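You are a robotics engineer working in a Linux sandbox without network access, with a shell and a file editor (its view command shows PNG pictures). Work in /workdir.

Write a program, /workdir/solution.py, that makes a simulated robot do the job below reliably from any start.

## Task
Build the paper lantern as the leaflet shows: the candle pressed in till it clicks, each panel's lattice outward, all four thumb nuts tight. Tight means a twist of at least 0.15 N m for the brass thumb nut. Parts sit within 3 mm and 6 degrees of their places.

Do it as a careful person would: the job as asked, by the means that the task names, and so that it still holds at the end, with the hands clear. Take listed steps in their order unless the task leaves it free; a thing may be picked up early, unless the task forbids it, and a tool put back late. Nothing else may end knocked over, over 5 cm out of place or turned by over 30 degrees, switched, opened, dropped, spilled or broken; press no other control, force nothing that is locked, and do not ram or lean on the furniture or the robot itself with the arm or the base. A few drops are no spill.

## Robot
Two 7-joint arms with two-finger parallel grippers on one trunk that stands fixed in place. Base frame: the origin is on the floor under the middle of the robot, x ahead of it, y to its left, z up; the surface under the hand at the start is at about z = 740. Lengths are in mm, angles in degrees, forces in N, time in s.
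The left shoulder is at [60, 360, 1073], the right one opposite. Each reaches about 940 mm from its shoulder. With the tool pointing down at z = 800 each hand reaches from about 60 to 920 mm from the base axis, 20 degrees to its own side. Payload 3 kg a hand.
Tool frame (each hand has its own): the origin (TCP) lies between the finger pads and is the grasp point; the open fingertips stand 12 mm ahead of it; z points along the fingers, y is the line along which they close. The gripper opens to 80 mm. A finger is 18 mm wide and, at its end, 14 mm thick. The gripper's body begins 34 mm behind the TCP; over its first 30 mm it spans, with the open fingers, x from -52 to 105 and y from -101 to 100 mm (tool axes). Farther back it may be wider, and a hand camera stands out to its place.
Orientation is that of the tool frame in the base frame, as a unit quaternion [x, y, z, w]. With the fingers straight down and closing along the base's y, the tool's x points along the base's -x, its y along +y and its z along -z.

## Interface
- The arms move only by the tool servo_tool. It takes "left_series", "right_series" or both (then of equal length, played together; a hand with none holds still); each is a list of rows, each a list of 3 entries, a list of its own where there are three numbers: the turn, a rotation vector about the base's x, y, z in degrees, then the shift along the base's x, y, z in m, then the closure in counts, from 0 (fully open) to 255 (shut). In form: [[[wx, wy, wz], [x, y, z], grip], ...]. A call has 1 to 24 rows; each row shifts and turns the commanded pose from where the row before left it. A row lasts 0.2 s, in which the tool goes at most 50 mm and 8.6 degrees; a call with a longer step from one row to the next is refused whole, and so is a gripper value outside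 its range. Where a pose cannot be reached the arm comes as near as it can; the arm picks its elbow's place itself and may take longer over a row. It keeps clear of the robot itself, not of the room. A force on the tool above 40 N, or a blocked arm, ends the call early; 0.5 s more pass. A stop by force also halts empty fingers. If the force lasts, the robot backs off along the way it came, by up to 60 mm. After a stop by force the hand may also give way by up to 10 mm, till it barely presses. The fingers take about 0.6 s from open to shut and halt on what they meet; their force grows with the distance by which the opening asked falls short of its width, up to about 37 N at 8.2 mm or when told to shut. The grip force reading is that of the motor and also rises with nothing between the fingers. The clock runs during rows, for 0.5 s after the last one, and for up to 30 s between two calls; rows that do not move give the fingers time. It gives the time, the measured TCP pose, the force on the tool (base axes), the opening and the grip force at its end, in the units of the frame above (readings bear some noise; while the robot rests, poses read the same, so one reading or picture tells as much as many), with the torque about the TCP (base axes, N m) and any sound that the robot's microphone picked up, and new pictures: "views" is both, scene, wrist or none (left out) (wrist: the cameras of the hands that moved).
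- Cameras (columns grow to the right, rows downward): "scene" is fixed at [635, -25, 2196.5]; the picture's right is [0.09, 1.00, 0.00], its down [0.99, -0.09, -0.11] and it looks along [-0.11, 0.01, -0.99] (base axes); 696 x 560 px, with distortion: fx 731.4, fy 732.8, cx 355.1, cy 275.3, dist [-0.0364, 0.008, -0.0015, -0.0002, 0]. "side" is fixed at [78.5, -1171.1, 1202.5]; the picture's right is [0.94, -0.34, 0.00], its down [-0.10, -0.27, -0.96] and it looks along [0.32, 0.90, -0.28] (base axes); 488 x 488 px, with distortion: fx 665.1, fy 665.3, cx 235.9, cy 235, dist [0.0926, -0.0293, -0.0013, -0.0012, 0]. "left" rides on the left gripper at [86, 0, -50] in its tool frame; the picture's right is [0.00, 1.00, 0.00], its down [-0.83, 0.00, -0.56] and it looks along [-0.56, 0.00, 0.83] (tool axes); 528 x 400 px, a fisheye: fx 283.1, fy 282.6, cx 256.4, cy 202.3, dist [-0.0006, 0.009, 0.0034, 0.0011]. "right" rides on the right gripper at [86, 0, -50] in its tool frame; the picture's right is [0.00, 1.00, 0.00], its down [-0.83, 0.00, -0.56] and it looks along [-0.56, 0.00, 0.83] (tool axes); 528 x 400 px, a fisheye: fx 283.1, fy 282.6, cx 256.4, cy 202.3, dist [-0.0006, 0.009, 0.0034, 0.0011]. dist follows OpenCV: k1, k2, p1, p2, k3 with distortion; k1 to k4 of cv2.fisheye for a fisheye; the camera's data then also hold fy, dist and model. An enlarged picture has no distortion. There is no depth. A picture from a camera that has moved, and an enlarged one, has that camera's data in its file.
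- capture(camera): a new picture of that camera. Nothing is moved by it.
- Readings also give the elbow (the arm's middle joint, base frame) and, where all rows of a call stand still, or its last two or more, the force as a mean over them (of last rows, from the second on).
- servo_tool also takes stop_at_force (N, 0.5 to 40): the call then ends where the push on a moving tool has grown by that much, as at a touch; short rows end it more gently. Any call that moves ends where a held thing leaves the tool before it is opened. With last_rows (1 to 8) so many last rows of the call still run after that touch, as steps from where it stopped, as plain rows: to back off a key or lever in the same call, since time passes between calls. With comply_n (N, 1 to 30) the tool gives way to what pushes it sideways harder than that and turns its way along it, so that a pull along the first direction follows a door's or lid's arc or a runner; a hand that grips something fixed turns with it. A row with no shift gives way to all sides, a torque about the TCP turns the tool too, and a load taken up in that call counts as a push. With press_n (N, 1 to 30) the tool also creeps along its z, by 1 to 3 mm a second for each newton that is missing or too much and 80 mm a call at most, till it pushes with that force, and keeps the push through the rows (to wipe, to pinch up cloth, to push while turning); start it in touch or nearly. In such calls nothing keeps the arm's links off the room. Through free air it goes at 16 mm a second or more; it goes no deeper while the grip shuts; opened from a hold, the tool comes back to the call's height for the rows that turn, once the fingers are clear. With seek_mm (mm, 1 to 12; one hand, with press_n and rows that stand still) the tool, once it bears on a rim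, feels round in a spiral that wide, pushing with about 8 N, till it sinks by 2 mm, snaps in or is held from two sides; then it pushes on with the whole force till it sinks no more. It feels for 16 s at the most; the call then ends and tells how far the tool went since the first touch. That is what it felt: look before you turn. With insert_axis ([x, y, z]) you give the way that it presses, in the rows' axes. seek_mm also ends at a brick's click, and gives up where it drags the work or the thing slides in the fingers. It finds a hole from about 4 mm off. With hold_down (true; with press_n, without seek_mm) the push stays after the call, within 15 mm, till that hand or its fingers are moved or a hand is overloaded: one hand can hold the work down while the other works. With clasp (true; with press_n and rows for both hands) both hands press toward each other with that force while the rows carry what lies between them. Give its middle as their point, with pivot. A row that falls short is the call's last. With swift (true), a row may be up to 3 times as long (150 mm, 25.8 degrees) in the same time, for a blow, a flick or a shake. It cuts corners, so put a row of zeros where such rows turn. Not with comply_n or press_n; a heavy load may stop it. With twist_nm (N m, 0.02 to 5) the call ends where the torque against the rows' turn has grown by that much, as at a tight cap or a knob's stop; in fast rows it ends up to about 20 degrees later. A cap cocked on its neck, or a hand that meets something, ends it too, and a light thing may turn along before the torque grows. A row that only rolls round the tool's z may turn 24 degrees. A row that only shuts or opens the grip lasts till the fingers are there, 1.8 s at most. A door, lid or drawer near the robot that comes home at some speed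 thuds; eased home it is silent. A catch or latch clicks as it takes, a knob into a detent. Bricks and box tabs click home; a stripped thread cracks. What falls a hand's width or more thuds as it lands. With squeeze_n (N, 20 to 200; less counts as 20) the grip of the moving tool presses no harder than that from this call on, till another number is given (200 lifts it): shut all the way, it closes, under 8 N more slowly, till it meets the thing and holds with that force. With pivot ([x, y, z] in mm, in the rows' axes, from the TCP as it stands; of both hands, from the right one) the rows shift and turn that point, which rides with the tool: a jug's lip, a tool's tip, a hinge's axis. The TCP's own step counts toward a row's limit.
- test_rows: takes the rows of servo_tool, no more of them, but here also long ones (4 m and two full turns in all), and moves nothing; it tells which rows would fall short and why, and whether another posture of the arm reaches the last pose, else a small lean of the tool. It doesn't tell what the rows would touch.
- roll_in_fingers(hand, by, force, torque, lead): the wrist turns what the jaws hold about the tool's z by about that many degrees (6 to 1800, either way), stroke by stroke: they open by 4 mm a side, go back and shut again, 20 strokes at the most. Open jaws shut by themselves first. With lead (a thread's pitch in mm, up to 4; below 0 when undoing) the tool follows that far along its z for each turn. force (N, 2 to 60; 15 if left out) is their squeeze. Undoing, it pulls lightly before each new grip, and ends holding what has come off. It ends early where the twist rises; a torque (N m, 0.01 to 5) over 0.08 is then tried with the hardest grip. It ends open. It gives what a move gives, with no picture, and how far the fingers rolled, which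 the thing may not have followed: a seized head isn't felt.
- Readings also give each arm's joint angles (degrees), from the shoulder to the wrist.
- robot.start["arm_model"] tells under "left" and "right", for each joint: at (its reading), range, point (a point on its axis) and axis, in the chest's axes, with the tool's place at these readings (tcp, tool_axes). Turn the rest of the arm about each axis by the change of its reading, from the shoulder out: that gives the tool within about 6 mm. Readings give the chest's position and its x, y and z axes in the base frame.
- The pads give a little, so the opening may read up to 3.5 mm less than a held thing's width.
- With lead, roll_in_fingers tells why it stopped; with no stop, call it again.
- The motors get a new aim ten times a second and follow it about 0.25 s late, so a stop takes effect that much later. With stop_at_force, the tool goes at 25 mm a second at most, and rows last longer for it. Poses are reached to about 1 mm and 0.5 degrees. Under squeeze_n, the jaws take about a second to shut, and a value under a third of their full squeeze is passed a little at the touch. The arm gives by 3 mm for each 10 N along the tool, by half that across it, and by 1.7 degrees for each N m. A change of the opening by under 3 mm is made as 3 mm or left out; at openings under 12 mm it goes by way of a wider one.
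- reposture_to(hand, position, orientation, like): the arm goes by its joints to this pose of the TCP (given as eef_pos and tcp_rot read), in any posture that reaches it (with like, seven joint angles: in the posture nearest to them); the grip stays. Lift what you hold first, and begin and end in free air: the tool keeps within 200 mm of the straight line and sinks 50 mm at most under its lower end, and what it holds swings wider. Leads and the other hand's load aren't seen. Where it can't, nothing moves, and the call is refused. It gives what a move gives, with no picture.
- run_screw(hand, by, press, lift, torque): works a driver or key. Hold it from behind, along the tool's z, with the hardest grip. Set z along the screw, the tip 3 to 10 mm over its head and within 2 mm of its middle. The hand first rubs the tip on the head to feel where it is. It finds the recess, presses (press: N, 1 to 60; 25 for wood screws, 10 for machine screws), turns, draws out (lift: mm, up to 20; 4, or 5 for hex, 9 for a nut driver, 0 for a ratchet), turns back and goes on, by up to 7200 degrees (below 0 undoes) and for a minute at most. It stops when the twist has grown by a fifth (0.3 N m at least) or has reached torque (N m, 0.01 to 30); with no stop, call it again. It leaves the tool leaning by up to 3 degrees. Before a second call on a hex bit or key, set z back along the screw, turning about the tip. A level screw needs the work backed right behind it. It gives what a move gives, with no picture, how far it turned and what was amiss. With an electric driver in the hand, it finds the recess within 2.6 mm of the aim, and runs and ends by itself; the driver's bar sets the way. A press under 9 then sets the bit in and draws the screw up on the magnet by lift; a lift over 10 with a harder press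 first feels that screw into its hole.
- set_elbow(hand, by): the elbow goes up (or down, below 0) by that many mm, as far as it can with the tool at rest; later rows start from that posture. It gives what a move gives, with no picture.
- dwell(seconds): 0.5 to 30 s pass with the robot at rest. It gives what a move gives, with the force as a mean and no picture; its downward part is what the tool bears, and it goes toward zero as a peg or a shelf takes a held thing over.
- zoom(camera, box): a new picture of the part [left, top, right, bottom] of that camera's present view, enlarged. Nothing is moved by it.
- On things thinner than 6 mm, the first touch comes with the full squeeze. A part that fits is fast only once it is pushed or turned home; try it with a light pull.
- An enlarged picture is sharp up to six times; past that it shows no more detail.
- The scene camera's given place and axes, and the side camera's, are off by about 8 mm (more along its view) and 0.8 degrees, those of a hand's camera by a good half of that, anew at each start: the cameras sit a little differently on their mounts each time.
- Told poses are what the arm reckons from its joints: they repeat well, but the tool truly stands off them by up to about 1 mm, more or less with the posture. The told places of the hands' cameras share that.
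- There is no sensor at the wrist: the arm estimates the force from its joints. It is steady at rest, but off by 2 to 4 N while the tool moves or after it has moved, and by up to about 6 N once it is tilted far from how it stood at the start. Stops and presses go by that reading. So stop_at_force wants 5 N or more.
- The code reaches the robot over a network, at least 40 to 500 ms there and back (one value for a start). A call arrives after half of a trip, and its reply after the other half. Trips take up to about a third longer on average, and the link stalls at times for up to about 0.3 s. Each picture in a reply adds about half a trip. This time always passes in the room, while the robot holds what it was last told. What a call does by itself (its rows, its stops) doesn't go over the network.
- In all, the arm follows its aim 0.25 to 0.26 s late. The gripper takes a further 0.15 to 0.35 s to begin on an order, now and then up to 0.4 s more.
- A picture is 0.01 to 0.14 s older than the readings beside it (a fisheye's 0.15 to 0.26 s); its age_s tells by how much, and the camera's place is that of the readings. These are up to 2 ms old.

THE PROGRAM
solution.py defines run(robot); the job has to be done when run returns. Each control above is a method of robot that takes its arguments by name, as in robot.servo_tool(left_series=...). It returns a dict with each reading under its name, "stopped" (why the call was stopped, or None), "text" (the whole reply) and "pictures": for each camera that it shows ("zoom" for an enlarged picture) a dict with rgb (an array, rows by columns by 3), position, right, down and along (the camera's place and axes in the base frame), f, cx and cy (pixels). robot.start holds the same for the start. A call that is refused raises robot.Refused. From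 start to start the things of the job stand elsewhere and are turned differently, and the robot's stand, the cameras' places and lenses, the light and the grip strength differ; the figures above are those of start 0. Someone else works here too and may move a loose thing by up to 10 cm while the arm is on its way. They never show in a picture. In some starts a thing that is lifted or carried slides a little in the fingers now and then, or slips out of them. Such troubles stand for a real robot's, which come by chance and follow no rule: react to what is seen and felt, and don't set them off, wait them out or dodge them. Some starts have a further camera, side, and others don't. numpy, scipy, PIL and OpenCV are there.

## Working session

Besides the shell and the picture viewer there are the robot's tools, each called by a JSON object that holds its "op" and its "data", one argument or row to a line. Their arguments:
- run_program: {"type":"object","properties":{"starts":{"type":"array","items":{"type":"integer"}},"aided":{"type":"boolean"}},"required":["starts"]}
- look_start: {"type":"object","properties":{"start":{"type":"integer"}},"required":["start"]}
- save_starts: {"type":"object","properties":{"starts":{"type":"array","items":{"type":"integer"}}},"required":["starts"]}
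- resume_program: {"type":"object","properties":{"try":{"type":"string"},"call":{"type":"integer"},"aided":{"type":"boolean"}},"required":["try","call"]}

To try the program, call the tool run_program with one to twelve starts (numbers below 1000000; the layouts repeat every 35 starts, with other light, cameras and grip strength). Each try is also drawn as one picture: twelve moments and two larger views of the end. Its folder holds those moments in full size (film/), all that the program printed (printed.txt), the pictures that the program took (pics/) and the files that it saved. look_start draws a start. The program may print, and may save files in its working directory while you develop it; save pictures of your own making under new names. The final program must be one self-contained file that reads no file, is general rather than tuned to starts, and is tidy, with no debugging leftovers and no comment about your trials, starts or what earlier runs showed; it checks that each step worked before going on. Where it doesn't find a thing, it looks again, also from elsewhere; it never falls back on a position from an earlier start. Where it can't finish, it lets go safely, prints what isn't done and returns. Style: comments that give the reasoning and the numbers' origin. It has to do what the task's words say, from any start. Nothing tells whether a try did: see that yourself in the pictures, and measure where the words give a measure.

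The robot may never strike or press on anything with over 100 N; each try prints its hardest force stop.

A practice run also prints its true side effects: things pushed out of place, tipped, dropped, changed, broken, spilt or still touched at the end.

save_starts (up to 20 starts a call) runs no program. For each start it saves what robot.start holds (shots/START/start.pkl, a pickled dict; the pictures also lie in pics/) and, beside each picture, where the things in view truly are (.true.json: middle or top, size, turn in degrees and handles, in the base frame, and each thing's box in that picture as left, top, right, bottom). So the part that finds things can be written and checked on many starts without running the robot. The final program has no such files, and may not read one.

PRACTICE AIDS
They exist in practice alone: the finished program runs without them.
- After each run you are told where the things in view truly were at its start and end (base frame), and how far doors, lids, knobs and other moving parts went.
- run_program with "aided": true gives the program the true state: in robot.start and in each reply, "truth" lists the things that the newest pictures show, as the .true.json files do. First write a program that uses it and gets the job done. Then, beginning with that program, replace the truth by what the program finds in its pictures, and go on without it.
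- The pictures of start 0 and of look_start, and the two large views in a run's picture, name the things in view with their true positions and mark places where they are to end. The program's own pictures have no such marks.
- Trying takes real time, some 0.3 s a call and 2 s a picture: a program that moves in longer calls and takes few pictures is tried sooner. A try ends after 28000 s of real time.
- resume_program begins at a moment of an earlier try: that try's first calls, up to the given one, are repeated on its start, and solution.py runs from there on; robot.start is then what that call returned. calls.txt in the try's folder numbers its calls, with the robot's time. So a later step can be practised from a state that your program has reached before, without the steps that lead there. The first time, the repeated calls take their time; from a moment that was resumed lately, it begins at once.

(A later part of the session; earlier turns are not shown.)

View /workdir/m.png

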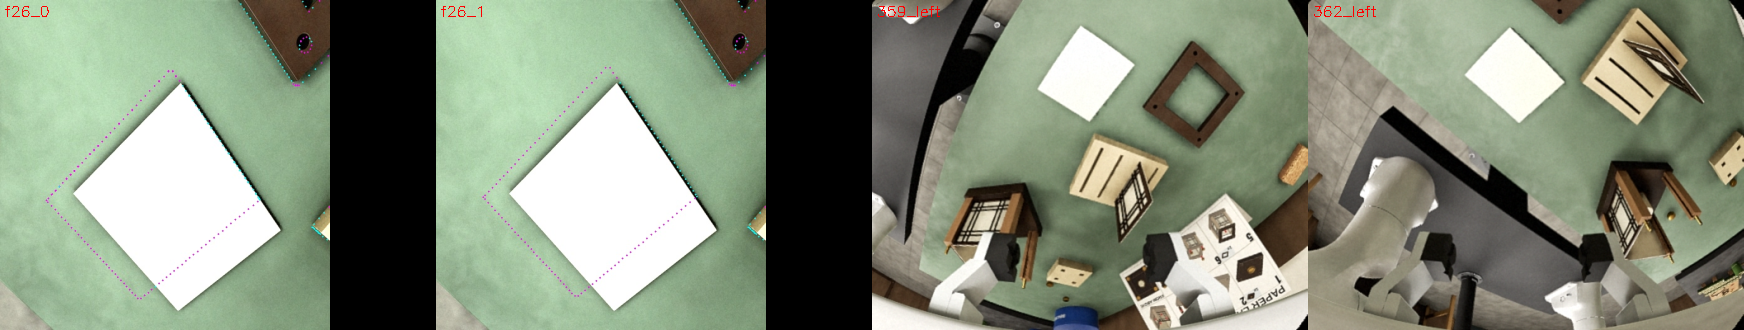

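```bash
cd /workdir && ls && wc -l src/* && cp -r src src_ctx9 && cat /tmp/p1.txt /tmp/p2.txt | tail -50
```

```text
build.py
cam.py
dev.py
devlayer.py
e1.py
e10.py
e11.py
e12.py
e13.py
e2.py
e20.py
e3.py
e4.py
e5.py
e6.py
e7.py
e8.py
e9.py
ed.py
exp.py
explib.py
leaf.pkl
lib0.py
m.png
mont.py
o1.txt
pics
runs
shots
solution.py
src
src_ctx5
src_ctx7
src_ctx8
start0
sv.py
t1.py
t_cl.py
t_d2.py
t_d3.py
t_d4.py
t_dbg.py
t_fing.py
t_fing2.py
t_h.py
t_lay.py
t_leaf.py
t_n.py
t_plan.py
t_reach.py
t_srch.py
t_survey.py
t_sv.py
t_x.py
truth.py
tw.py
view
x_resume.py
x_survey.py
   225 src/a_geometry.py
   161 src/b_camera.py
   319 src/c_vision.py
   243 src/d_arm.py
   200 src/e_plan.py
   371 src/f_bench.py
   510 src/g_job.py
   285 src/h_lantern.py
  2314 total
3  l:base*[445,50,top828] l:n* candle/45 p p p p P panel P^(r1.0) P l:frame n n n FAIL 32s
9  l:base*[475,45,top828] candle* candle/45 l:p p l:p p P P P^(r1.0) P l:frame n n l:n n*/30 n 33s
33  base*[465,-120,top828] candle* candle/40 p p p p P P P^(r1.0) panel l:frame n n n*/10 n n*/10 n 37s
14  l:base*[505,100,top828] candle*/15ends candle/45 p p p p P P P^(r1.0) P l:frame n n n*/10 n n*/20 n 45s
13  base*[445,-150,top828] candle/45 p p p p P P panel^(r1.0) P l:frame n n n*/10 n n*/10 n 40s
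15  base*[430,-90,top828] candle* candle/45 p p p p P panel panel^(r1.0) P l:frame n n n(r1.0) n*/10 n 25s
31  l:base*[455,135,top828] l:n* candle*ends candle/40 p p/8 p/16 p/24 P P P^(r1.0) P l:frame n n n*/10 n n*/30 n 42s
25  SLIDE[  4.18113853 -39.78087581][-1.  -0.1  0. ] SLIDE[  4.18113853 -39.78087581][-0.1  1.   0. ] l:base*[450,85,top828] candle*/15 candle/45 p p p/8 p/8 P panel P^(r1.0) P l:frame l:n n n n 34s
0  l:base*[480,-10,top828] candle/45 p p p p P P P^(r1.0) P l:frame n n n n*/10 n 40s
1  l:base*[460,55,top828] candle/45 l:p p p p P P P^(r1.0) P l:frame n n n n*/10 n 33s
2  l:base*[440,-10,top828] candle/45 l:p p p p P panel P^(r1.0) P l:frame n n n(r1.2) n*/10 n 37s
4  l:base*[500,75,top828] candle/45 p p p p P P P^(r1.0) P l:frame n n n n 47s
5  base*[490,-55,top828] candle/45 p p p p panel P panel/8(r2.0) P l:frame n n*/10 n n*/20 n l:n*/30 l:n 33s
6  base*[440,-10,top828] candle/45 l:p p l:p p P panel P^(r1.0) P l:frame n n n n 32s
7  l:base*[505,45,top828] candle/45 p p p p/8 P P P^(r1.0) P l:frame n n n n(r1.4) 32s
8  l:base*[440,150,top828] candle/45 l:p p l:p p P P P^(r1.0) P l:frame n n n*/10 n n*/10 n 28s
10  l:base*[450,-25,top892] candle* candle/45 p p p l:p panel P P^(r1.0) P l:frame n n n n 32s
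11  l:base*[440,-70,top828] candle* candle/45 p p p p panel P P^(r1.0) P l:frame n n n n*/10 n 38s
12  base*[450,-95,top828] candle*/15ends candle/45 p p p p panel panel panel^(r1.0) P l:frame n n n*/10 n n*/10 n 44s
16  SLIDE[-39.78087581  -4.18113853][-0.1  1.   0. ] SLIDE[-39.78087581  -4.18113853][-1.  -0.1  0. ] l:base*/10[450,10,top894] l:candle* l:candle/45 p p p p P P P^(r1.0) P l:frame n n*/10 n l:n*/20 l:n n*/42 n 42s
17  base*[420,-185,top990] n*/10 candle/45 p l:p p l:p P P P^(r1.0) P l:frame n n n l:n 52s
18  l:base*[430,155,top828] l:n* candle*/30 candle/40 l:p p p p/8 P P P^(r1.0) P l:frame n n l:n(r0.0) n*/10 n 41s
19  base*/10[445,-85,top829] candle/45 p p p p P P P^(r1.0) P l:frame n l:n n n*/10 n 29s
20  base*[510,-95,top828] candle/45 p p p p/8 P P/24 P^(r1.0) P l:frame n n n n*/20 n 27s
21  l:base*[470,60,top828] candle* candle/45 p p p p P P P^(r1.0) P l:frame n n n n 35s
22  l:base*[425,-20,top828] candle* candle/45 p p p l:p P panel panel^(r1.0) P l:frame n n n n 35s
23  l:base*[435,155,top828] candle/45 p p p/8 p/8 P P(r2.2) P^(r1.0) P l:frame n n n n 38s
24  base*[485,25,top828] l:candle/45 p p p p P panel P^(r1.0) P l:frame n n n n 29s
26  n* base*[425,-40,top828] candle*/15 candle/45 l:p p l:p p P P P^(r1.0) panel l:frame n n n n 52s
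27  l:base*[430,130,top828] l:candle/45 p p p/8 p/16 P P P^(r1.0) P l:frame n l:n n n(r1.1) 46s
28  l:base*[495,20,top828] candle* candle/45 p p p p P P P^(r1.0) P l:frame n n n*/20 n n*/42(r1.6) n 29s
29  base*[435,-85,top828] l:candle*/15 l:candle/45 p l:p l:p p P P P^(r1.0) P l:frame n l:n n l:n 34s
30  l:base*[445,0,top828] n* candle/45 p p p p P panel P^(r1.0) P l:frame n l:n n n*/10 n 58s
32  base*[435,45,top892] candle* candle/45 p p p p P P/24 P^(r1.0) P l:frame n n n n*/10 n 25s
34  l:base*[500,100,top828] l:candle* l:candle/45 p/8 p/16 p/24 p/40 P P P^(r1.0) P l:frame n n n*/10 n l:n*/10 l:n 42s
```

```bash
cd /workdir && cat src/a_geometry* src/b_camera*
```

```text
"""Builds the paper lantern: candle, four posts, four panels, top frame, four thumb nuts.

The program keeps a model of every part (a few convex solids each). The hand cameras find the
parts by matching that model to their pictures, first coarsely by colour, then by edges. The same
model serves to choose grips that the arm can reach and that keep the hand off everything else.
Lengths are in mm, angles in degrees, forces in N; a pose is a 4 x 4 matrix.
"""
from contextlib import contextmanager
from itertools import islice

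import cv2
import numpy as np
from scipy import ndimage
from scipy.spatial.distance import cdist
from scipy.spatial.transform import Rotation

# ---------------------------------------------------------------------------------------------
# Poses
# ---------------------------------------------------------------------------------------------


def pose(x=0.0, y=0.0, z=0.0, yaw=0.0, pitch=0.0, roll=0.0):
    result = np.eye(4)
    result[:3, :3] = Rotation.from_euler("ZYX", [yaw, pitch, roll], degrees=True).as_matrix()
    result[:3, 3] = x, y, z
    return result


def inverse(T):
    return np.linalg.inv(T)


def apply(T, points):
    return np.asarray(points, float) @ T[:3, :3].T + T[:3, 3]


def raised(T, height):
    return pose(z=height) @ T


def turned(T, yaw):
    """About the vertical through its own origin."""
    return pose(*T[:3, 3], yaw) @ pose(*-T[:3, 3]) @ T


def yaw_of(T):
    return np.degrees(np.arctan2(T[1, 0], T[0, 0]))


def tilt_of(T):
    return np.degrees(np.arccos(np.clip(T[2, 2], -1, 1)))


def turn_between(start, end):
    """The rotation vector (degrees, base axes) that turns one pose into the other."""
    return Rotation.from_matrix(end[:3, :3] @ start[:3, :3].T).as_rotvec(degrees=True)


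def distance(a, b):
    """Between two poses, as seen from above."""
    return np.linalg.norm(a[:2, 3] - b[:2, 3])


def unit(vectors):
    return vectors / np.maximum(np.linalg.norm(vectors, axis=-1, keepdims=True), 1e-9)


def tool(x, y, z, yaw=0.0, lean=0.0):
    """The tool pointing down. At yaw 0 its camera is on the robot's side; a positive lean points
    the fingers away from the camera's side, which lowers the camera."""
    return pose(x, y, z, yaw) @ pose(pitch=180 - lean)


def tool_yaw(T):
    return np.degrees(np.arctan2(-T[0, 1], T[1, 1]))


# ---------------------------------------------------------------------------------------------
# The parts, as measured in enlarged pictures
# ---------------------------------------------------------------------------------------------

TABLE = 740.0
GREEN, DARK, WOOD, PALE, BRASS, WHITE, BLACK, HAND = range(8)


class Solid:
    """An upright convex prism of one material."""

    def __init__(self, material, outline, bottom, top, spacing=2.5):
        self.material = material
        outline = np.asarray(outline, float)
        count = len(outline)
        low = np.c_[outline, np.full(count, bottom)]
        high = np.c_[outline, np.full(count, top)]
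        sides = np.roll(low, -1, axis=0) - low
        self.corners = np.r_[low, high]
        self.normals = np.r_[unit(np.cross(sides, [0, 0, 1])), [[0, 0, -1], [0, 0, 1]]]
        self.offsets = np.r_[(self.normals[:count] * low).sum(1), -bottom, top]
        edges = zip(np.r_[low, high, low], np.r_[low + sides, high + sides, high])
        points, tangents = [], []
        for a, b in edges:
            length = np.linalg.norm(b - a)
            samples = int(np.clip(length / spacing, 4 if count == 4 else 1, 30))
            if length > 0.9:
                points.append(a + np.outer((np.arange(samples) + 0.5) / samples, b - a))
                tangents.append(np.tile((b - a) / length, (samples, 1)))
        self.edge_points = np.concatenate(points) if points else np.empty((0, 3))
        self.edge_tangents = np.concatenate(tangents) if points else np.empty((0, 3))
        # What the hand has to keep off: the edges, and rings across the top.
        rim = self.edge_points[self.edge_points[:, 2] == top][::4]
        self.surface = np.concatenate([self.edge_points[::2], self.corners]
                                      + [rim + share * (high.mean(0) - rim) for share in (0.25, 0.5, 0.75)])


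def box(material, x, y, z):
    """Each of x, y, z is a range, or a width around zero."""
    (x0, x1), (y0, y1), (z0, z1) = [(-r / 2, r / 2) if np.isscalar(r) else sorted(r) for r in (x, y, z)]
    return Solid(material, [(x0, y0), (x1, y0), (x1, y1), (x0, y1)], z0, z1)


def drum(material, diameter, z, x=0.0, y=0.0, spacing=2.5):
    count = int(np.clip(diameter * 1.5, 10, 32))
    angles = np.arange(count) * 2 * np.pi / count
    radius = diameter / (1 + np.cos(np.pi / count))
    return Solid(material, np.c_[x + radius * np.cos(angles), y + radius * np.sin(angles)], *z, spacing)


PITCH = 60.0          # the posts stand this far from the lantern's middle, both ways
BASE_TOP = 30.0
CUP_RIM = 41.0
CANDLE_LENGTH = 55.0
POST_LENGTH = 130.0   # from the shoulder to the top of the wood
TENON = 18.0
STUD_TOP = 152.0      # over the post's shoulder
PANEL_HEIGHT = 129.0
FRAME_THICKNESS = 14.0
NUT_HEIGHT = 17.0
CORNERS = [(-1, -1), (1, -1), (1, 1), (-1, 1)]

# A part's origin is the middle of the face that it stands on; a post's is at its shoulder.
# A post's grooves face its +x and +y, a panel's lattice its -y, a candle's wick its +z.
SHAPES = {
    "base": [box(DARK, 150, 150, (0, BASE_TOP)), drum(BRASS, 44.5, (BASE_TOP, CUP_RIM))]
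    + [box(BLACK, (53.5 * i, 66.5 * i), (53.5 * j, 66.5 * j), (29.9, 30.01)) for i, j in CORNERS],
    "candle": [drum(WHITE, 36, (2, CANDLE_LENGTH - 2)), drum(WHITE, 33, (0, CANDLE_LENGTH))],
    "post": [box(WOOD, 20, 20, (0, POST_LENGTH)), box(WOOD, 12, 12, (3 - TENON, 0)),
             drum(BRASS, 6, (POST_LENGTH, STUD_TOP - 1.5)), drum(BRASS, 3.6, (POST_LENGTH, STUD_TOP))],
    "stud": [drum(BRASS, 6, (POST_LENGTH, STUD_TOP - 1.5), spacing=0.7)],
    "panel": [box(DARK, 109, (-2.25, 1.25), (0, PANEL_HEIGHT)), box(WHITE, 109, (1.25, 2.25), (0, PANEL_HEIGHT))],
    "frame": [box(DARK, 150, (49 * i, 75 * i), (0, FRAME_THICKNESS)) for i in (-1, 1)]
    + [box(DARK, (49 * i, 75 * i), 98, (0, FRAME_THICKNESS)) for i in (-1, 1)]
    + [drum(BLACK, 8, (13.9, 14.01), PITCH * i, PITCH * j) for i, j in CORNERS],
    "nut": [drum(BRASS, 24.2, (5, NUT_HEIGHT - 1.5)), drum(BRASS, 22, (4, NUT_HEIGHT)), drum(BRASS, 16, (0, 4)),
            drum(BLACK, 6.5, (-0.01, 0.1), spacing=0.7)],
    "post stand": [box(PALE, 110, 110, (0, 28))],
    "panel stand": [box(PALE, 135, 160, (0, 26))],
}


class Thing:
    """A part at a pose. One that sits in another (its holder) moves with that one; its home is
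    the middle of its play there."""

    def __init__(self, kind, place, holder=None, solids=None):
        self.kind, self.place, self.home, self.holder = kind, place, place, holder
        self.aloft = False   # it has come to rest on or against something
        self.solids = SHAPES[kind] if solids is None else solids
        self.edge_points = np.concatenate([np.empty((0, 3))] + [solid.edge_points for solid in self.solids])
        self.edge_tangents = np.concatenate([np.empty((0, 3))] + [solid.edge_tangents for solid in self.solids])

    @property
    def pose(self):
        return self.place if self.holder is None else self.holder.pose @ self.place

    @pose.setter
    def pose(self, T):
        self.place = T if self.holder is None else inverse(self.holder.pose) @ T

    def hand_to(self, holder):
        T = self.pose
        self.holder = holder
        self.pose = T

    def settle(self):
        """Onto the table, or home in its holder, so that the errors of many fits don't add up."""
        if self.holder:
            self.place = self.home
        elif not self.aloft:
            self.place = raised(self.place, TABLE - self.corners()[:, 2].min())

    def sit(self, seat):
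        self.holder, self.place, self.home, self.aloft = seat.holder, seat.place, seat.place, False

    def turn_round(self, yaw):
        self.place, self.home = self.place @ pose(yaw=yaw), self.home @ pose(yaw=yaw)

    def sits_in(self, other):
        return self.holder is not None and (self.holder is other or self.holder.sits_in(other))

    def middle(self):
        corners = self.corners()
        return (corners.min(0) + corners.max(0)) / 2

    def corners(self):
        return apply(self.pose, np.concatenate([solid.corners for solid in self.solids]))


def cast(origin, directions, things):
    """The material that each ray meets first (the table if nothing else), and how far off."""
    reach = np.full(len(directions), np.inf)
    material = np.full(len(directions), GREEN)
    for thing in things:
        back = inverse(thing.pose)
        start, rays = apply(back, origin), directions @ back[:3, :3].T
        for solid in thing.solids:
            middle = solid.corners.mean(0) - start
            radius = np.linalg.norm(solid.corners - start - middle, axis=1).max()
            near = np.flatnonzero(middle @ middle - (rays @ middle) ** 2 < radius ** 2)
            slope = rays[near] @ solid.normals.T
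            steps = (solid.offsets - solid.normals @ start) / np.where(np.abs(slope) < 1e-9, 1e-9, slope)
            enter = np.where(slope < 0, steps, -np.inf).max(1)
            leave = np.where(slope >= 0, steps, np.inf).min(1)
            hit = (enter < leave) & (enter > 0) & (enter < reach[near])
            reach[near[hit]], material[near[hit]] = enter[hit], solid.material
    return material, reach
# ---------------------------------------------------------------------------------------------
# Pictures
# ---------------------------------------------------------------------------------------------

# The hand camera on its mount as it is told (columns: right, down, along, place in the tool frame).
MOUNT = pose(86.3, 0, -50, yaw=90, roll=-34.22)

# Pictures are scaled so that the table has this colour. Each material then has a typical
# log(R/G), log(G/B) and log(G/table's G); the first two rise in shade. Per material: the three
# means, the slopes of the first two against the third, and the three spreads.
TABLE_COLOUR = np.array([120.0, 145.0, 115.0])
COLOURS = np.array([
    [-0.18, 0.22, -0.10, 0.00, -0.03, 0.030, 0.06, 0.45],   # GREEN
    [0.26, 0.30, -1.10, -0.12, -0.13, 0.085, 0.09, 0.60],   # DARK
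    [0.29, 0.48, -0.50, -0.17, -0.25, 0.055, 0.08, 0.45],   # WOOD
    [0.07, 0.32, 0.10, -0.09, -0.17, 0.040, 0.06, 0.40],    # PALE
    [0.42, 1.30, -1.00, -0.10, 0.00, 0.200, 0.42, 0.65],    # BRASS
    [-0.03, 0.10, 0.45, -0.03, -0.20, 0.040, 0.07, 0.30],   # WHITE
    [0.00, 0.10, -2.30, 0.00, 0.00, 0.150, 0.18, 0.65],     # BLACK
], np.float32)


def likelihoods(rgb):
    """How well each colour suits each material; the last entry stands for anything else."""
    red, green, blue = np.moveaxis(np.log(rgb + 4), -1, 0)[..., None]
    shade = green - np.log(np.float32(TABLE_COLOUR[1])) - COLOURS[:, 2]
    misfit = (((red - green - COLOURS[:, 0] - COLOURS[:, 3] * shade) / COLOURS[:, 5]) ** 2
              + ((green - blue - COLOURS[:, 1] - COLOURS[:, 4] * shade) / COLOURS[:, 6]) ** 2
              + (shade / COLOURS[:, 7]) ** 2)
    density = (1 + misfit / 8) ** -5.5 / COLOURS[:, 5:].prod(1)
    return np.concatenate([density, np.full_like(red, 0.3)], -1)


def told_pose(picture):
    T = np.eye(4)
    T[:3, :3] = Rotation.from_matrix(np.c_[picture["right"], picture["down"], picture["along"]]).as_matrix()
    T[:3, 3] = picture["position"]
    return T


def colour_balance(picture):
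    """The gains that give the table its colour, from a wide picture that it fills for the most part."""
    rgb = picture["rgb"][40:280, 100:-100].reshape(-1, 3).astype(float) + 1
    greenish = (rgb[:, 1] > 1.01 * rgb[:, 0]) & (rgb[:, 1] > 1.12 * rgb[:, 2])
    return TABLE_COLOUR / np.median(rgb[greenish] if greenish.mean() > 0.1 else rgb, axis=0)


class Lens:
    """Maps points in the camera's axes to pixels (of the fisheye, or of an enlargement)."""

    def __init__(self, picture):
        self.focal = np.array([picture["f"], picture.get("fy", picture["f"])])
        self.middle = np.array([picture["cx"], picture["cy"]])
        self.size = np.array(picture["rgb"].shape[1::-1])
        self.fisheye = picture["dist"] if picture.get("model") == "fisheye" else None

    def project(self, points):
        radius = np.maximum(np.hypot(points[..., 0], points[..., 1]), 1e-9)
        angle = np.arctan2(radius, points[..., 2])
        if self.fisheye is None:
            spread = np.tan(np.minimum(angle, 1.5))
        else:
            spread = angle * np.polyval([*self.fisheye[::-1], 1], angle ** 2)
        return self.middle + self.focal * points[..., :2] * (spread / radius)[..., None]

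    def rays(self):
        """The direction of each pixel, row after row."""
        flat = (np.indices(self.size).T.reshape(-1, 2) - self.middle) / self.focal
        angles = np.linspace(0, 1.4, 200)
        spreads = (self.project(np.c_[np.sin(angles), 0 * angles, np.cos(angles)])[:, 0] - self.middle[0]) / self.focal[0]
        angle = np.interp(np.linalg.norm(flat, axis=1), spreads, angles)
        return np.c_[unit(flat) * np.sin(angle)[:, None], np.cos(angle)]


class View:
    """A hand camera's picture with its colour cast taken out, and where the camera was."""

    def __init__(self, picture, mount, balance, screens):
        self.lens = Lens(picture)
        self.tool = told_pose(picture) @ inverse(MOUNT)
        self.mount = mount
        self.rgb = (picture["rgb"] * balance).astype(np.float32)
        self.screens = [Thing("hand", self.tool, solids=screens)]   # the hand hides things too
        self._materials = None

    @property
    def camera(self):
        return self.tool @ self.mount.pose

    @property
    def materials(self):
        """For each pixel, the chance that it shows each material."""
        if self._materials is None:
            odds = likelihoods(cv2.GaussianBlur(self.rgb, (0, 0), 0.7))
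            self._materials = odds / odds.sum(-1, keepdims=True)
        return self._materials

    def project(self, points):
        return self.lens.project(apply(inverse(self.camera), points))

    def shows(self, pixels):
        inside = ((pixels >= 1) & (pixels <= self.lens.size - 2)).all(-1)
        if self.lens.fisheye is not None:   # the fisheye's corners are black
            inside &= np.linalg.norm((pixels - self.lens.middle) / self.lens.focal, axis=-1) < 1.05
        return inside

    def colours(self, pixels):
        """Pixels come as rows by columns by 2."""
        grid = pixels.astype(np.float32)
        return cv2.remap(self.rgb, grid[..., 0], grid[..., 1], cv2.INTER_LINEAR, borderMode=cv2.BORDER_REPLICATE)

    def cast(self, points, things):
        origin = self.camera[:3, 3]
        return cast(origin, unit(points - origin), [*things, *self.screens])

    def uncovered(self, things):
        """The pixels that neither the hand nor one of these things takes up."""
        free = np.ones(self.rgb.shape[:2], np.uint8)
        for thing in [*things, *self.screens]:
            for solid in thing.solids:
                points = apply(inverse(self.camera) @ thing.pose, np.r_[solid.corners, solid.edge_points])
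                points = points[points[:, 2] > 0.2 * np.linalg.norm(points, axis=1)]
                if len(points) > 2:
                    cv2.fillConvexPoly(free, cv2.convexHull(np.round(self.lens.project(points)).astype(np.int32)), 0)
        return free > 0

    def surprise(self, things):
        """For each pixel and material, how much likelier that is than what these things would show
        there; and how far off they are."""
        shape = self.rgb.shape[:2]
        expected, reach = cast(self.camera[:3, 3], self.lens.rays() @ self.camera[:3, :3].T, [*things, *self.screens])
        expected, reach = expected.reshape(*shape, 1), reach.reshape(shape)
        return (self.materials - np.take_along_axis(self.materials, expected, -1)) * (expected != HAND), reach

    def look_up(self, points, uncovered):
        """The pixel (row, column) of each point, and whether the picture tells anything there."""
        pixels = self.project(points)
        columns, rows = np.moveaxis(np.clip(np.round(pixels), 0, self.lens.size - 1).astype(int), -1, 0)
        return rows, columns, self.shows(pixels) & uncovered[rows, columns]


def hand_solids(opening):
    """A cover for what the camera sees of its own hand."""
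    solids = [box(HAND, 60, 210, (-100, -29))]
    for side in (-1, 1):
        inner = side * opening / 2
        solids += [box(HAND, 18.4, (inner, inner + side * 14.5), (-7, 11)),
                   box(HAND, 23, (inner + side * 7, inner + side * 28), (-34, -5))]
    return solids


def fingertips(T, opening):
    """The black pads and the white ends of the fingers behind them. Only the edges around the
    faces toward the camera are plain enough to measure."""
    tips = Thing("fingertips", T, solids=[
        box(material, 18, side * (opening / 2 + np.array(depths)), (-5, 10.35))
        for side in (-1, 1) for material, depths in ((BLACK, (0.3, 9.6)), (WHITE, (9.6, 13.9)))])
    x, y, z = tips.edge_points.T
    plain = (x > 8.9) & (np.abs(y) > opening / 2 + 2) & (np.abs(y) < opening / 2 + 13) & (z > -4)
    tips.edge_points, tips.edge_tangents = tips.edge_points[plain], tips.edge_tangents[plain]
    return tips
```

```bash
cd /workdir && cat src/c_vision*
```

```text
# ---------------------------------------------------------------------------------------------
# Finding things by their colours
# ---------------------------------------------------------------------------------------------

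CELL = 5.0
GRID = np.stack(np.meshgrid(np.arange(200, 1150, CELL), np.arange(-800, 800, CELL), indexing="ij"), -1)


def grid_at(height):
    return np.concatenate([GRID, np.full((*GRID.shape[:2], 1), height)], -1)


def cell_at(points):
    index = np.round((points[..., :2] - GRID[0, 0]) / CELL).clip(0, np.array(GRID.shape[:2]) - 1)
    return tuple(index.astype(int).T)


def cells_near(point, radius):
    return np.linalg.norm(GRID - point[:2], axis=-1) < radius


def material_map(views, things, material, height):
    """For each cell of the table: the views' summed chances of that material at that height,
    and how many views show the cell past the known things."""
    total, count = np.zeros(GRID.shape[:2]), np.zeros(GRID.shape[:2])
    for view in views:
        rows, columns, shown = view.look_up(grid_at(height), view.uncovered(things))
        total += view.materials[rows, columns, material] * shown
        count += shown
    return total, count


def appearance(view, group):
    """Sample points of the group as this view would see it, and of the table right around it:
    their places, materials and weights. Small patches weigh more than their area."""
    origin = view.camera[:3, 3]
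    corners = np.concatenate([thing.corners() for thing in group])
    shadow = origin + (corners - origin) * ((origin[2] - TABLE) / np.maximum(origin[2] - corners[:, 2:], 20))
    askew = pose(yaw=yaw_of(group[0].pose) + 17)   # so that no row of samples runs along an edge
    shadow = apply(inverse(askew), shadow)
    low, high = shadow.min(0) - 10, shadow.max(0) + 10
    step = np.sqrt(np.prod((high - low)[:2]) / 900)
    x, y = np.meshgrid(np.arange(low[0], high[0], step), np.arange(low[1], high[1], step))
    spots = apply(askew, np.c_[x.ravel(), y.ravel(), np.full(x.size, TABLE)])
    rays = unit(spots - origin)
    material, reach = cast(origin, rays, group)
    hit = np.isfinite(reach)
    used = ndimage.binary_dilation(hit.reshape(x.shape), iterations=max(2, int(7 / step))).ravel()
    spots[hit] = origin + rays[hit] * reach[hit, None]
    weights = np.bincount(material[used])[material[used]] ** -0.5
    return spots[used], material[used], weights / weights.sum()


def match(views, masks, group, shifts):
    """How well the group, shifted over the table by each of these, suits the views: 0 to 1."""
    total, seen = 0.05, 0.15   # a place that no view shows scores a third
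    for view, uncovered in zip(views, masks):
        points, material, weights = appearance(view, group)
        rows, columns, shown = view.look_up(points + shifts[:, None], uncovered)
        total = total + (view.materials[rows, columns, material] * shown) @ weights
        seen = seen + shown @ weights
    return total / seen


def settle_on(views, masks, group, radius, symmetry):
    """Moves the group to its best match within that radius, in ever finer steps; gives the score."""
    thing = group[0]
    turns = np.arange(-symmetry / 2, symmetry / 2, 15.0) if symmetry else [0]
    for step in (radius / 4, radius / 10, min(radius / 24, 1.5)):
        span = np.arange(-4, 5) * step if step > radius / 5 else np.arange(-2, 3) * step
        shifts = np.array([(x, y, 0) for x in span for y in span])
        middle, start, best = pose(*thing.corners().mean(0)), thing.pose, (-1, None)
        for turn in turns:
            thing.pose = middle @ pose(yaw=turn) @ inverse(middle) @ start
            scores = match(views, masks, group, shifts)
            if scores.max() > best[0]:
                best = scores.max(), pose(*shifts[scores.argmax()]) @ thing.pose
        thing.pose = best[1]
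        if symmetry:
            turns = np.arange(-2, 3) * (turns[1] - turns[0]) / 3
    return best[0]


# Per kind: the material that gives it away and that material's height over the table, the size
# of the patch, and the turn after which the thing looks the same (0: any).
CLUES = {
    "post stand": (PALE, 28, 100, 90), "panel stand": (PALE, 26, 130, 180), "base": (DARK, 30, 130, 90),
    "frame": (DARK, 14, 150, 90), "candle": (WHITE, 25, 35, 180), "nut": (BRASS, 13, 20, 0),
    "post": (WOOD, 15, 50, 180), "panel": (WHITE, 4, 100, 180),
}


def search(views, group, others, where):
    """Moves the group to one place among these cells after another whose colours suit it, the most
    promising first. On a thing they suit to 0.45 or more, and on most others to less than 0.3."""
    thing = group[0]
    material, height, size, symmetry = CLUES[thing.kind]
    total, count = material_map(views, others, material, TABLE + height)
    green, green_count = material_map(views, others, GREEN, TABLE)
    # A likely place has much of the material, and table all around it.
    green = (green + 0.07) / (green_count + 0.1)
    inner, outer = int(1.6 * size / CELL), int(1.6 * size / CELL) + 6
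    ring = ((outer ** 2 * ndimage.uniform_filter(green, outer) - inner ** 2 * ndimage.uniform_filter(green, inner))
            / (outer ** 2 - inner ** 2)).clip(0)
    promise = ndimage.uniform_filter(total / (count + 0.1), int(size / CELL)) * ring ** 2 * where
    masks = [view.uncovered(others) for view in views]
    start, middle = thing.pose, thing.corners().mean(0)
    for _ in range(8):
        if promise.max() < 0.02:
            return
        spot = GRID[np.unravel_index(promise.argmax(), promise.shape)]
        promise[cells_near(spot, 0.6 * size)] = 0
        thing.pose = pose(*(spot - middle[:2])) @ start
        score = settle_on(views, masks, group, 0.45 * size, symmetry)
        score *= (np.sqrt(ring) * where)[cell_at(thing.middle())]
        promise[cells_near(thing.middle(), 0.5 * size)] = 0
        if score > 0.3:
            yield score


def hunt(views, surprises, thing, rest, where, aloft):
    """Moves a fallen thing to where, among these cells, it best explains colours that nothing else
    does, by breeding from random poses; gives the score, up to 1 for each view. rest: a pose in
    which it can lie on the table. aloft: whether it may also lie higher, or lean."""
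    random = np.random.default_rng(0)
    corners = np.concatenate([solid.corners for solid in thing.solids])
    centre = (corners.min(0) + corners.max(0)) / 2
    solids = [solid for solid in thing.solids if solid.material != BLACK]
    points = np.concatenate([0.8 * solid.edge_points + 0.2 * solid.corners.mean(0) for solid in solids]) - centre
    materials = np.concatenate([np.full(len(solid.edge_points), solid.material) for solid in solids])
    chosen = random.permutation(len(points))[:48]
    points, materials, corners = points[chosen], materials[chosen], corners - centre

    def rate(genes):
        """A pose's genes: x, y, yaw; its lean about x and y, and the height of its lowest corner."""
        turns = Rotation.from_euler("zxy", genes[:, 2:5], degrees=True).as_matrix() @ rest[:3, :3]
        places = np.c_[genes[:, :2], TABLE + np.abs(genes[:, 5]) - (turns[:, 2] @ corners.T).min(1)]
        cloud = places[:, None] + points @ turns.transpose(0, 2, 1)
        scores = -np.linalg.norm(genes[:, 3:] / (300, 300, 1000), axis=1) - 9 * ~where[cell_at(places)]
        for view, (surprise, reach) in zip(views, surprises):
            rows, columns, shown = view.look_up(cloud, reach > 0)
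            shown &= reach[rows, columns] > np.linalg.norm(cloud - view.camera[:3, 3], axis=-1) - 3
            scores += (surprise[rows, columns, materials] * shown).mean(1)
        return scores, turns, places

    free, count = np.repeat([1, aloft], 3), int(np.clip(3 * where.sum(), 3000, 30000))
    genes = random.uniform((-3, -3, 0, -45, -45, 0), (3, 3, 360, 45, 45, 190), (count, 6)) * free
    genes[::2, 3:] = 0
    genes[:, :2] += random.choice(GRID[where], count)
    for step in np.geomspace(8, 0.4, 20):
        genes = genes[np.argsort(-rate(genes)[0])[:60]]
        genes = np.r_[genes, np.repeat(genes, 6, 0) + random.normal(0, step, (360, 6)) * free * (random.random((360, 6)) < 0.6)]
    scores, turns, places = rate(genes[:1])
    found = pose(*places[0])
    found[:3, :3] = turns[0]
    thing.pose = found @ pose(*-centre)
    return scores[0]


# ---------------------------------------------------------------------------------------------
# Measuring things by their edges
# ---------------------------------------------------------------------------------------------

PROFILE = np.arange(-15, 16)


def find_edges(view, points, tangents, things, span):
    """For the model's edge points that this view shows between two materials: their indices,
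    their directions across the edge in the picture, pixels per mm, and where the picture has
    such an edge within span mm (with a weight, 0 where it has none)."""
    origin = view.camera[:3, 3]
    index = np.flatnonzero(view.shows(view.project(points)))
    across = np.cross(tangents[index], unit(points[index] - origin))
    slanted = np.linalg.norm(across, axis=1) > 0.15
    index, across = index[slanted], unit(across[slanted])
    first, first_reach = view.cast(points[index] - 0.04 * across, things)
    second, second_reach = view.cast(points[index] + 0.04 * across, things)
    nearest = np.minimum(first_reach, second_reach) - np.linalg.norm(points[index] - origin, axis=1)
    usable = (first != second) & (first != HAND) & (second != HAND) & (np.abs(nearest) < 4.0)
    index, across, first, second = index[usable], across[usable], first[usable], second[usable]
    if not len(index):
        return None
    pixels = view.project(points[index])
    along = unit(view.project(points[index] + 0.5 * tangents[index]) - pixels)
    normal = view.project(points[index] + across) - pixels
    normal -= along * (normal * along).sum(1, keepdims=True)
    scale = np.linalg.norm(normal, axis=1)
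    normal = unit(normal)
    step = np.maximum(span * scale / 12, 0.8)
    line = pixels[:, None] + normal[:, None] * (step[:, None] * PROFILE)[..., None]
    colours = np.mean([view.colours(line + k * along[:, None]) for k in (-2, -1, 0, 1, 2)], axis=0)
    # An edge is a peak of the colour's change, with the first material before it and the second after.
    change = np.linalg.norm(colours[:, 2:] - colours[:, :-2], axis=2)
    odds = np.log(likelihoods(colours) + 0.3)
    rows = np.arange(len(index))
    verdict = odds[rows, :, first] - odds[rows, :, second]
    plausible = np.clip((verdict[:, :-6] - verdict[:, 6:]) / 3 - 0.2, 0, 1)
    before, peak, after = change[:, 1:-3], change[:, 2:-2], change[:, 3:-1]
    offsets = step[:, None] * PROFILE[3:-3]
    nearness = np.exp(-0.5 * (offsets / np.maximum(0.7 * span * scale, 1.5)[:, None]) ** 2)
    merit = np.sqrt(peak) * plausible * nearness * (peak >= before) * (peak > after) * (peak > 5)
    merit *= view.shows(line[:, :-6]) & view.shows(line[:, 6:])
    best = merit.argmax(1)
    before, peak, after = before[rows, best], peak[rows, best], after[rows, best]
    found = offsets[rows, best] + step * 0.5 * (after - before) / np.maximum(2 * peak - before - after, 1e-3)
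    weight = (merit[rows, best] > 0.3) * plausible[rows, best] * np.minimum(peak / 20, 1)
    return index, normal, scale, pixels + normal * (found * (weight > 0))[:, None], weight


def fit(views, unknowns, things, span, parts=None):
    """Moves things till their edges lie on those in the views; gives each part's share that do.

    unknowns: for each thing to move, how far it may be off along and about the axes of its own
    frame, or of a pose given as a third entry. things: all that may hide them or lie behind them.
    parts: the things whose edges count, if not the unknowns.
    """
    parts = parts or [unknown[0] for unknown in unknowns]
    things = list({id(thing): thing for thing in [*parts, *things]}.values())
    owner = np.concatenate([np.full(len(part.edge_points), k) for k, part in enumerate(parts)])
    movers = [(thing, thing.place, inverse(thing.pose) @ about[0] if about else np.eye(4))
              for thing, _, *about in unknowns]
    freedom = np.concatenate([unknown[1] for unknown in unknowns]).astype(float)
    basis = np.diag(freedom)[freedom > 0]
    change = np.zeros(len(basis))

    def move(amounts):
        for (thing, start, about), (x, y, z, roll, pitch, yaw) in zip(movers, (amounts @ basis).reshape(-1, 6)):
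            thing.place = start @ about @ pose(x, y, z, yaw, pitch, roll) @ inverse(about)
        return np.concatenate([apply(part.pose, part.edge_points) for part in parts])

    def misses(amounts):
        points = move(amounts)
        return np.concatenate([((view.project(points[index]) - target) * normal).sum(1) / scale
                               for view, (index, normal, scale, target, _) in seen])

    for span in np.geomspace(span, 0.5, max(2, int(np.log2(span) + 3))):
        points = move(change)
        tangents = np.concatenate([part.edge_tangents @ part.pose[:3, :3].T for part in parts])
        seen = [(view, find_edges(view, points, tangents, things, span)) for view in views]
        seen = [(view, edges) for view, edges in seen if edges is not None]
        if not seen:
            return np.zeros(len(parts))
        index, scale, weight = (np.concatenate([edges[k] for _, edges in seen]) for k in (0, 2, 4))
        noise = np.hypot(0.1, 0.4 / scale)
        for _ in range(4):
            miss = misses(change)
            slope = np.stack([(misses(change + 0.01 * e) - miss) / 0.01 for e in np.eye(len(basis))], 1)
            trust = weight / noise ** 2 / (1 + (miss / np.hypot(1.5 * noise, span / 4)) ** 2) ** 2
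            # Neighbouring samples err alike, so a part's count as no more than 40 for each view.
            trust *= np.minimum(1, 40 * len(seen) / np.bincount(owner[index])[owner[index]])
            change -= np.linalg.solve(slope.T @ (trust[:, None] * slope) + np.eye(len(basis)),
                                      slope.T @ (trust * miss) + change)
    agree = (weight > 0) & (np.abs(misses(change)) < 0.3 + 2.5 * noise)
    return np.bincount(owner[index], agree, len(parts)) / np.maximum(np.bincount(owner[index], None, len(parts)), 8)


# ---------------------------------------------------------------------------------------------
# Which way round a part is
# ---------------------------------------------------------------------------------------------


def brightness(view, points, things):
    """The picture's log brightness at these points, nan where something hides them."""
    pixels = view.project(points)
    hidden = view.cast(points, things)[1] < np.linalg.norm(points - view.camera[:3, 3], axis=1) - 0.5
    return np.where(view.shows(pixels) & ~hidden, np.log(view.colours(pixels[None])[0].mean(1) + 4), np.nan)


def contrast(view, frame, marks, flank, things):
    """How much brighter (or darker, below 0) these marks are than both of what lies flank mm to
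    either side of them, along the frame's y; for the marks that the view shows."""
    left, middle, right = (brightness(view, apply(frame, np.add(marks, [0, side * flank, 0])), things)
                           for side in (-1, 0, 1))
    contrasts = middle - np.clip(middle, np.minimum(left, right), np.maximum(left, right))
    return contrasts[np.isfinite(contrasts)]


def groove_turn(views, post, things):
    """The turn that brings the model's grooves onto the post's, or None if the views don't tell.
    A groove shows as a dark strip in a face and as a dark notch in the top; plain wood varies by
    a few percent. Of two opposite faces just one has a groove."""
    notch = [(x, y, POST_LENGTH) for x in (6.5, 7.5, 8.5) for y in (-1, 0, 1)]
    strip = [(10, y, z) for z in range(30, 125, 10) for y in (-1, 1)]
    evidence = np.zeros(4)
    for side in range(4):
        for view in views:
            for marks in (notch, strip):
                contrasts = contrast(view, post.pose @ pose(yaw=90 * side), marks, 6.5, things)
                if len(contrasts) > 5:
                    evidence[side] += np.clip(np.median(np.abs(contrasts)) / 0.15 - 1, -1, 1)
    x, y = evidence[:2] - evidence[2:]
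    return None if min(abs(x), abs(y)) < 0.6 else np.degrees(np.arctan2(np.sign(y), np.sign(x))) - 45


def wick_turn(views, candle, things):
    """0 if the lying candle's wick is where the model has it, 180 if at the other end, else None.
    It is a pale stub, 5 mm long, against the table."""
    evidence = np.zeros(2)
    for end, (face, outward) in enumerate(((CANDLE_LENGTH, 1), (0, -1))):
        for view in views:
            lines = [contrast(view, candle.pose, [(0, y, face + outward * z) for z in (2.5, 3, 3.5, 4)], 3, things)
                     for y in np.arange(-1.5, 1.6, 0.5)]
            evidence[end] = max([evidence[end]] + [np.median(line) for line in lines if len(line) > 1])
    return None if evidence.max() < 0.1 + 2 * evidence.min() else 180 * evidence.argmax()


def lattice_turn(views, panel, things):
    """0 if the panel's lattice is where the model has it, 180 if on the other face, else None.
    The lattice has a border of dark wood; the paper covers the other face all over."""
    evidence = 0.0
    for side in (-1, 1):
        border = apply(panel.pose, [(x, 2.25 * side, PANEL_HEIGHT - 4) for x in range(-45, 46, 5)])
        for view in views:
            shown = np.isfinite(brightness(view, border, things))
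            if shown.sum() > 8 and abs(unit(view.camera[:3, 3] - border[9]) @ panel.pose[:3, 1]) > 0.25:
                red, green, _ = np.median(view.colours(view.project(border[shown])[None])[0], axis=0) + 4
                # Paper in deep shade is dark too, but not reddish.
                evidence -= side * np.clip(min(np.log(110 / green) / 0.3, (np.log(red / green) - 0.1) / 0.08), -1, 1)
    return None if abs(evidence) < 0.6 else 180 * (evidence < 0)
```

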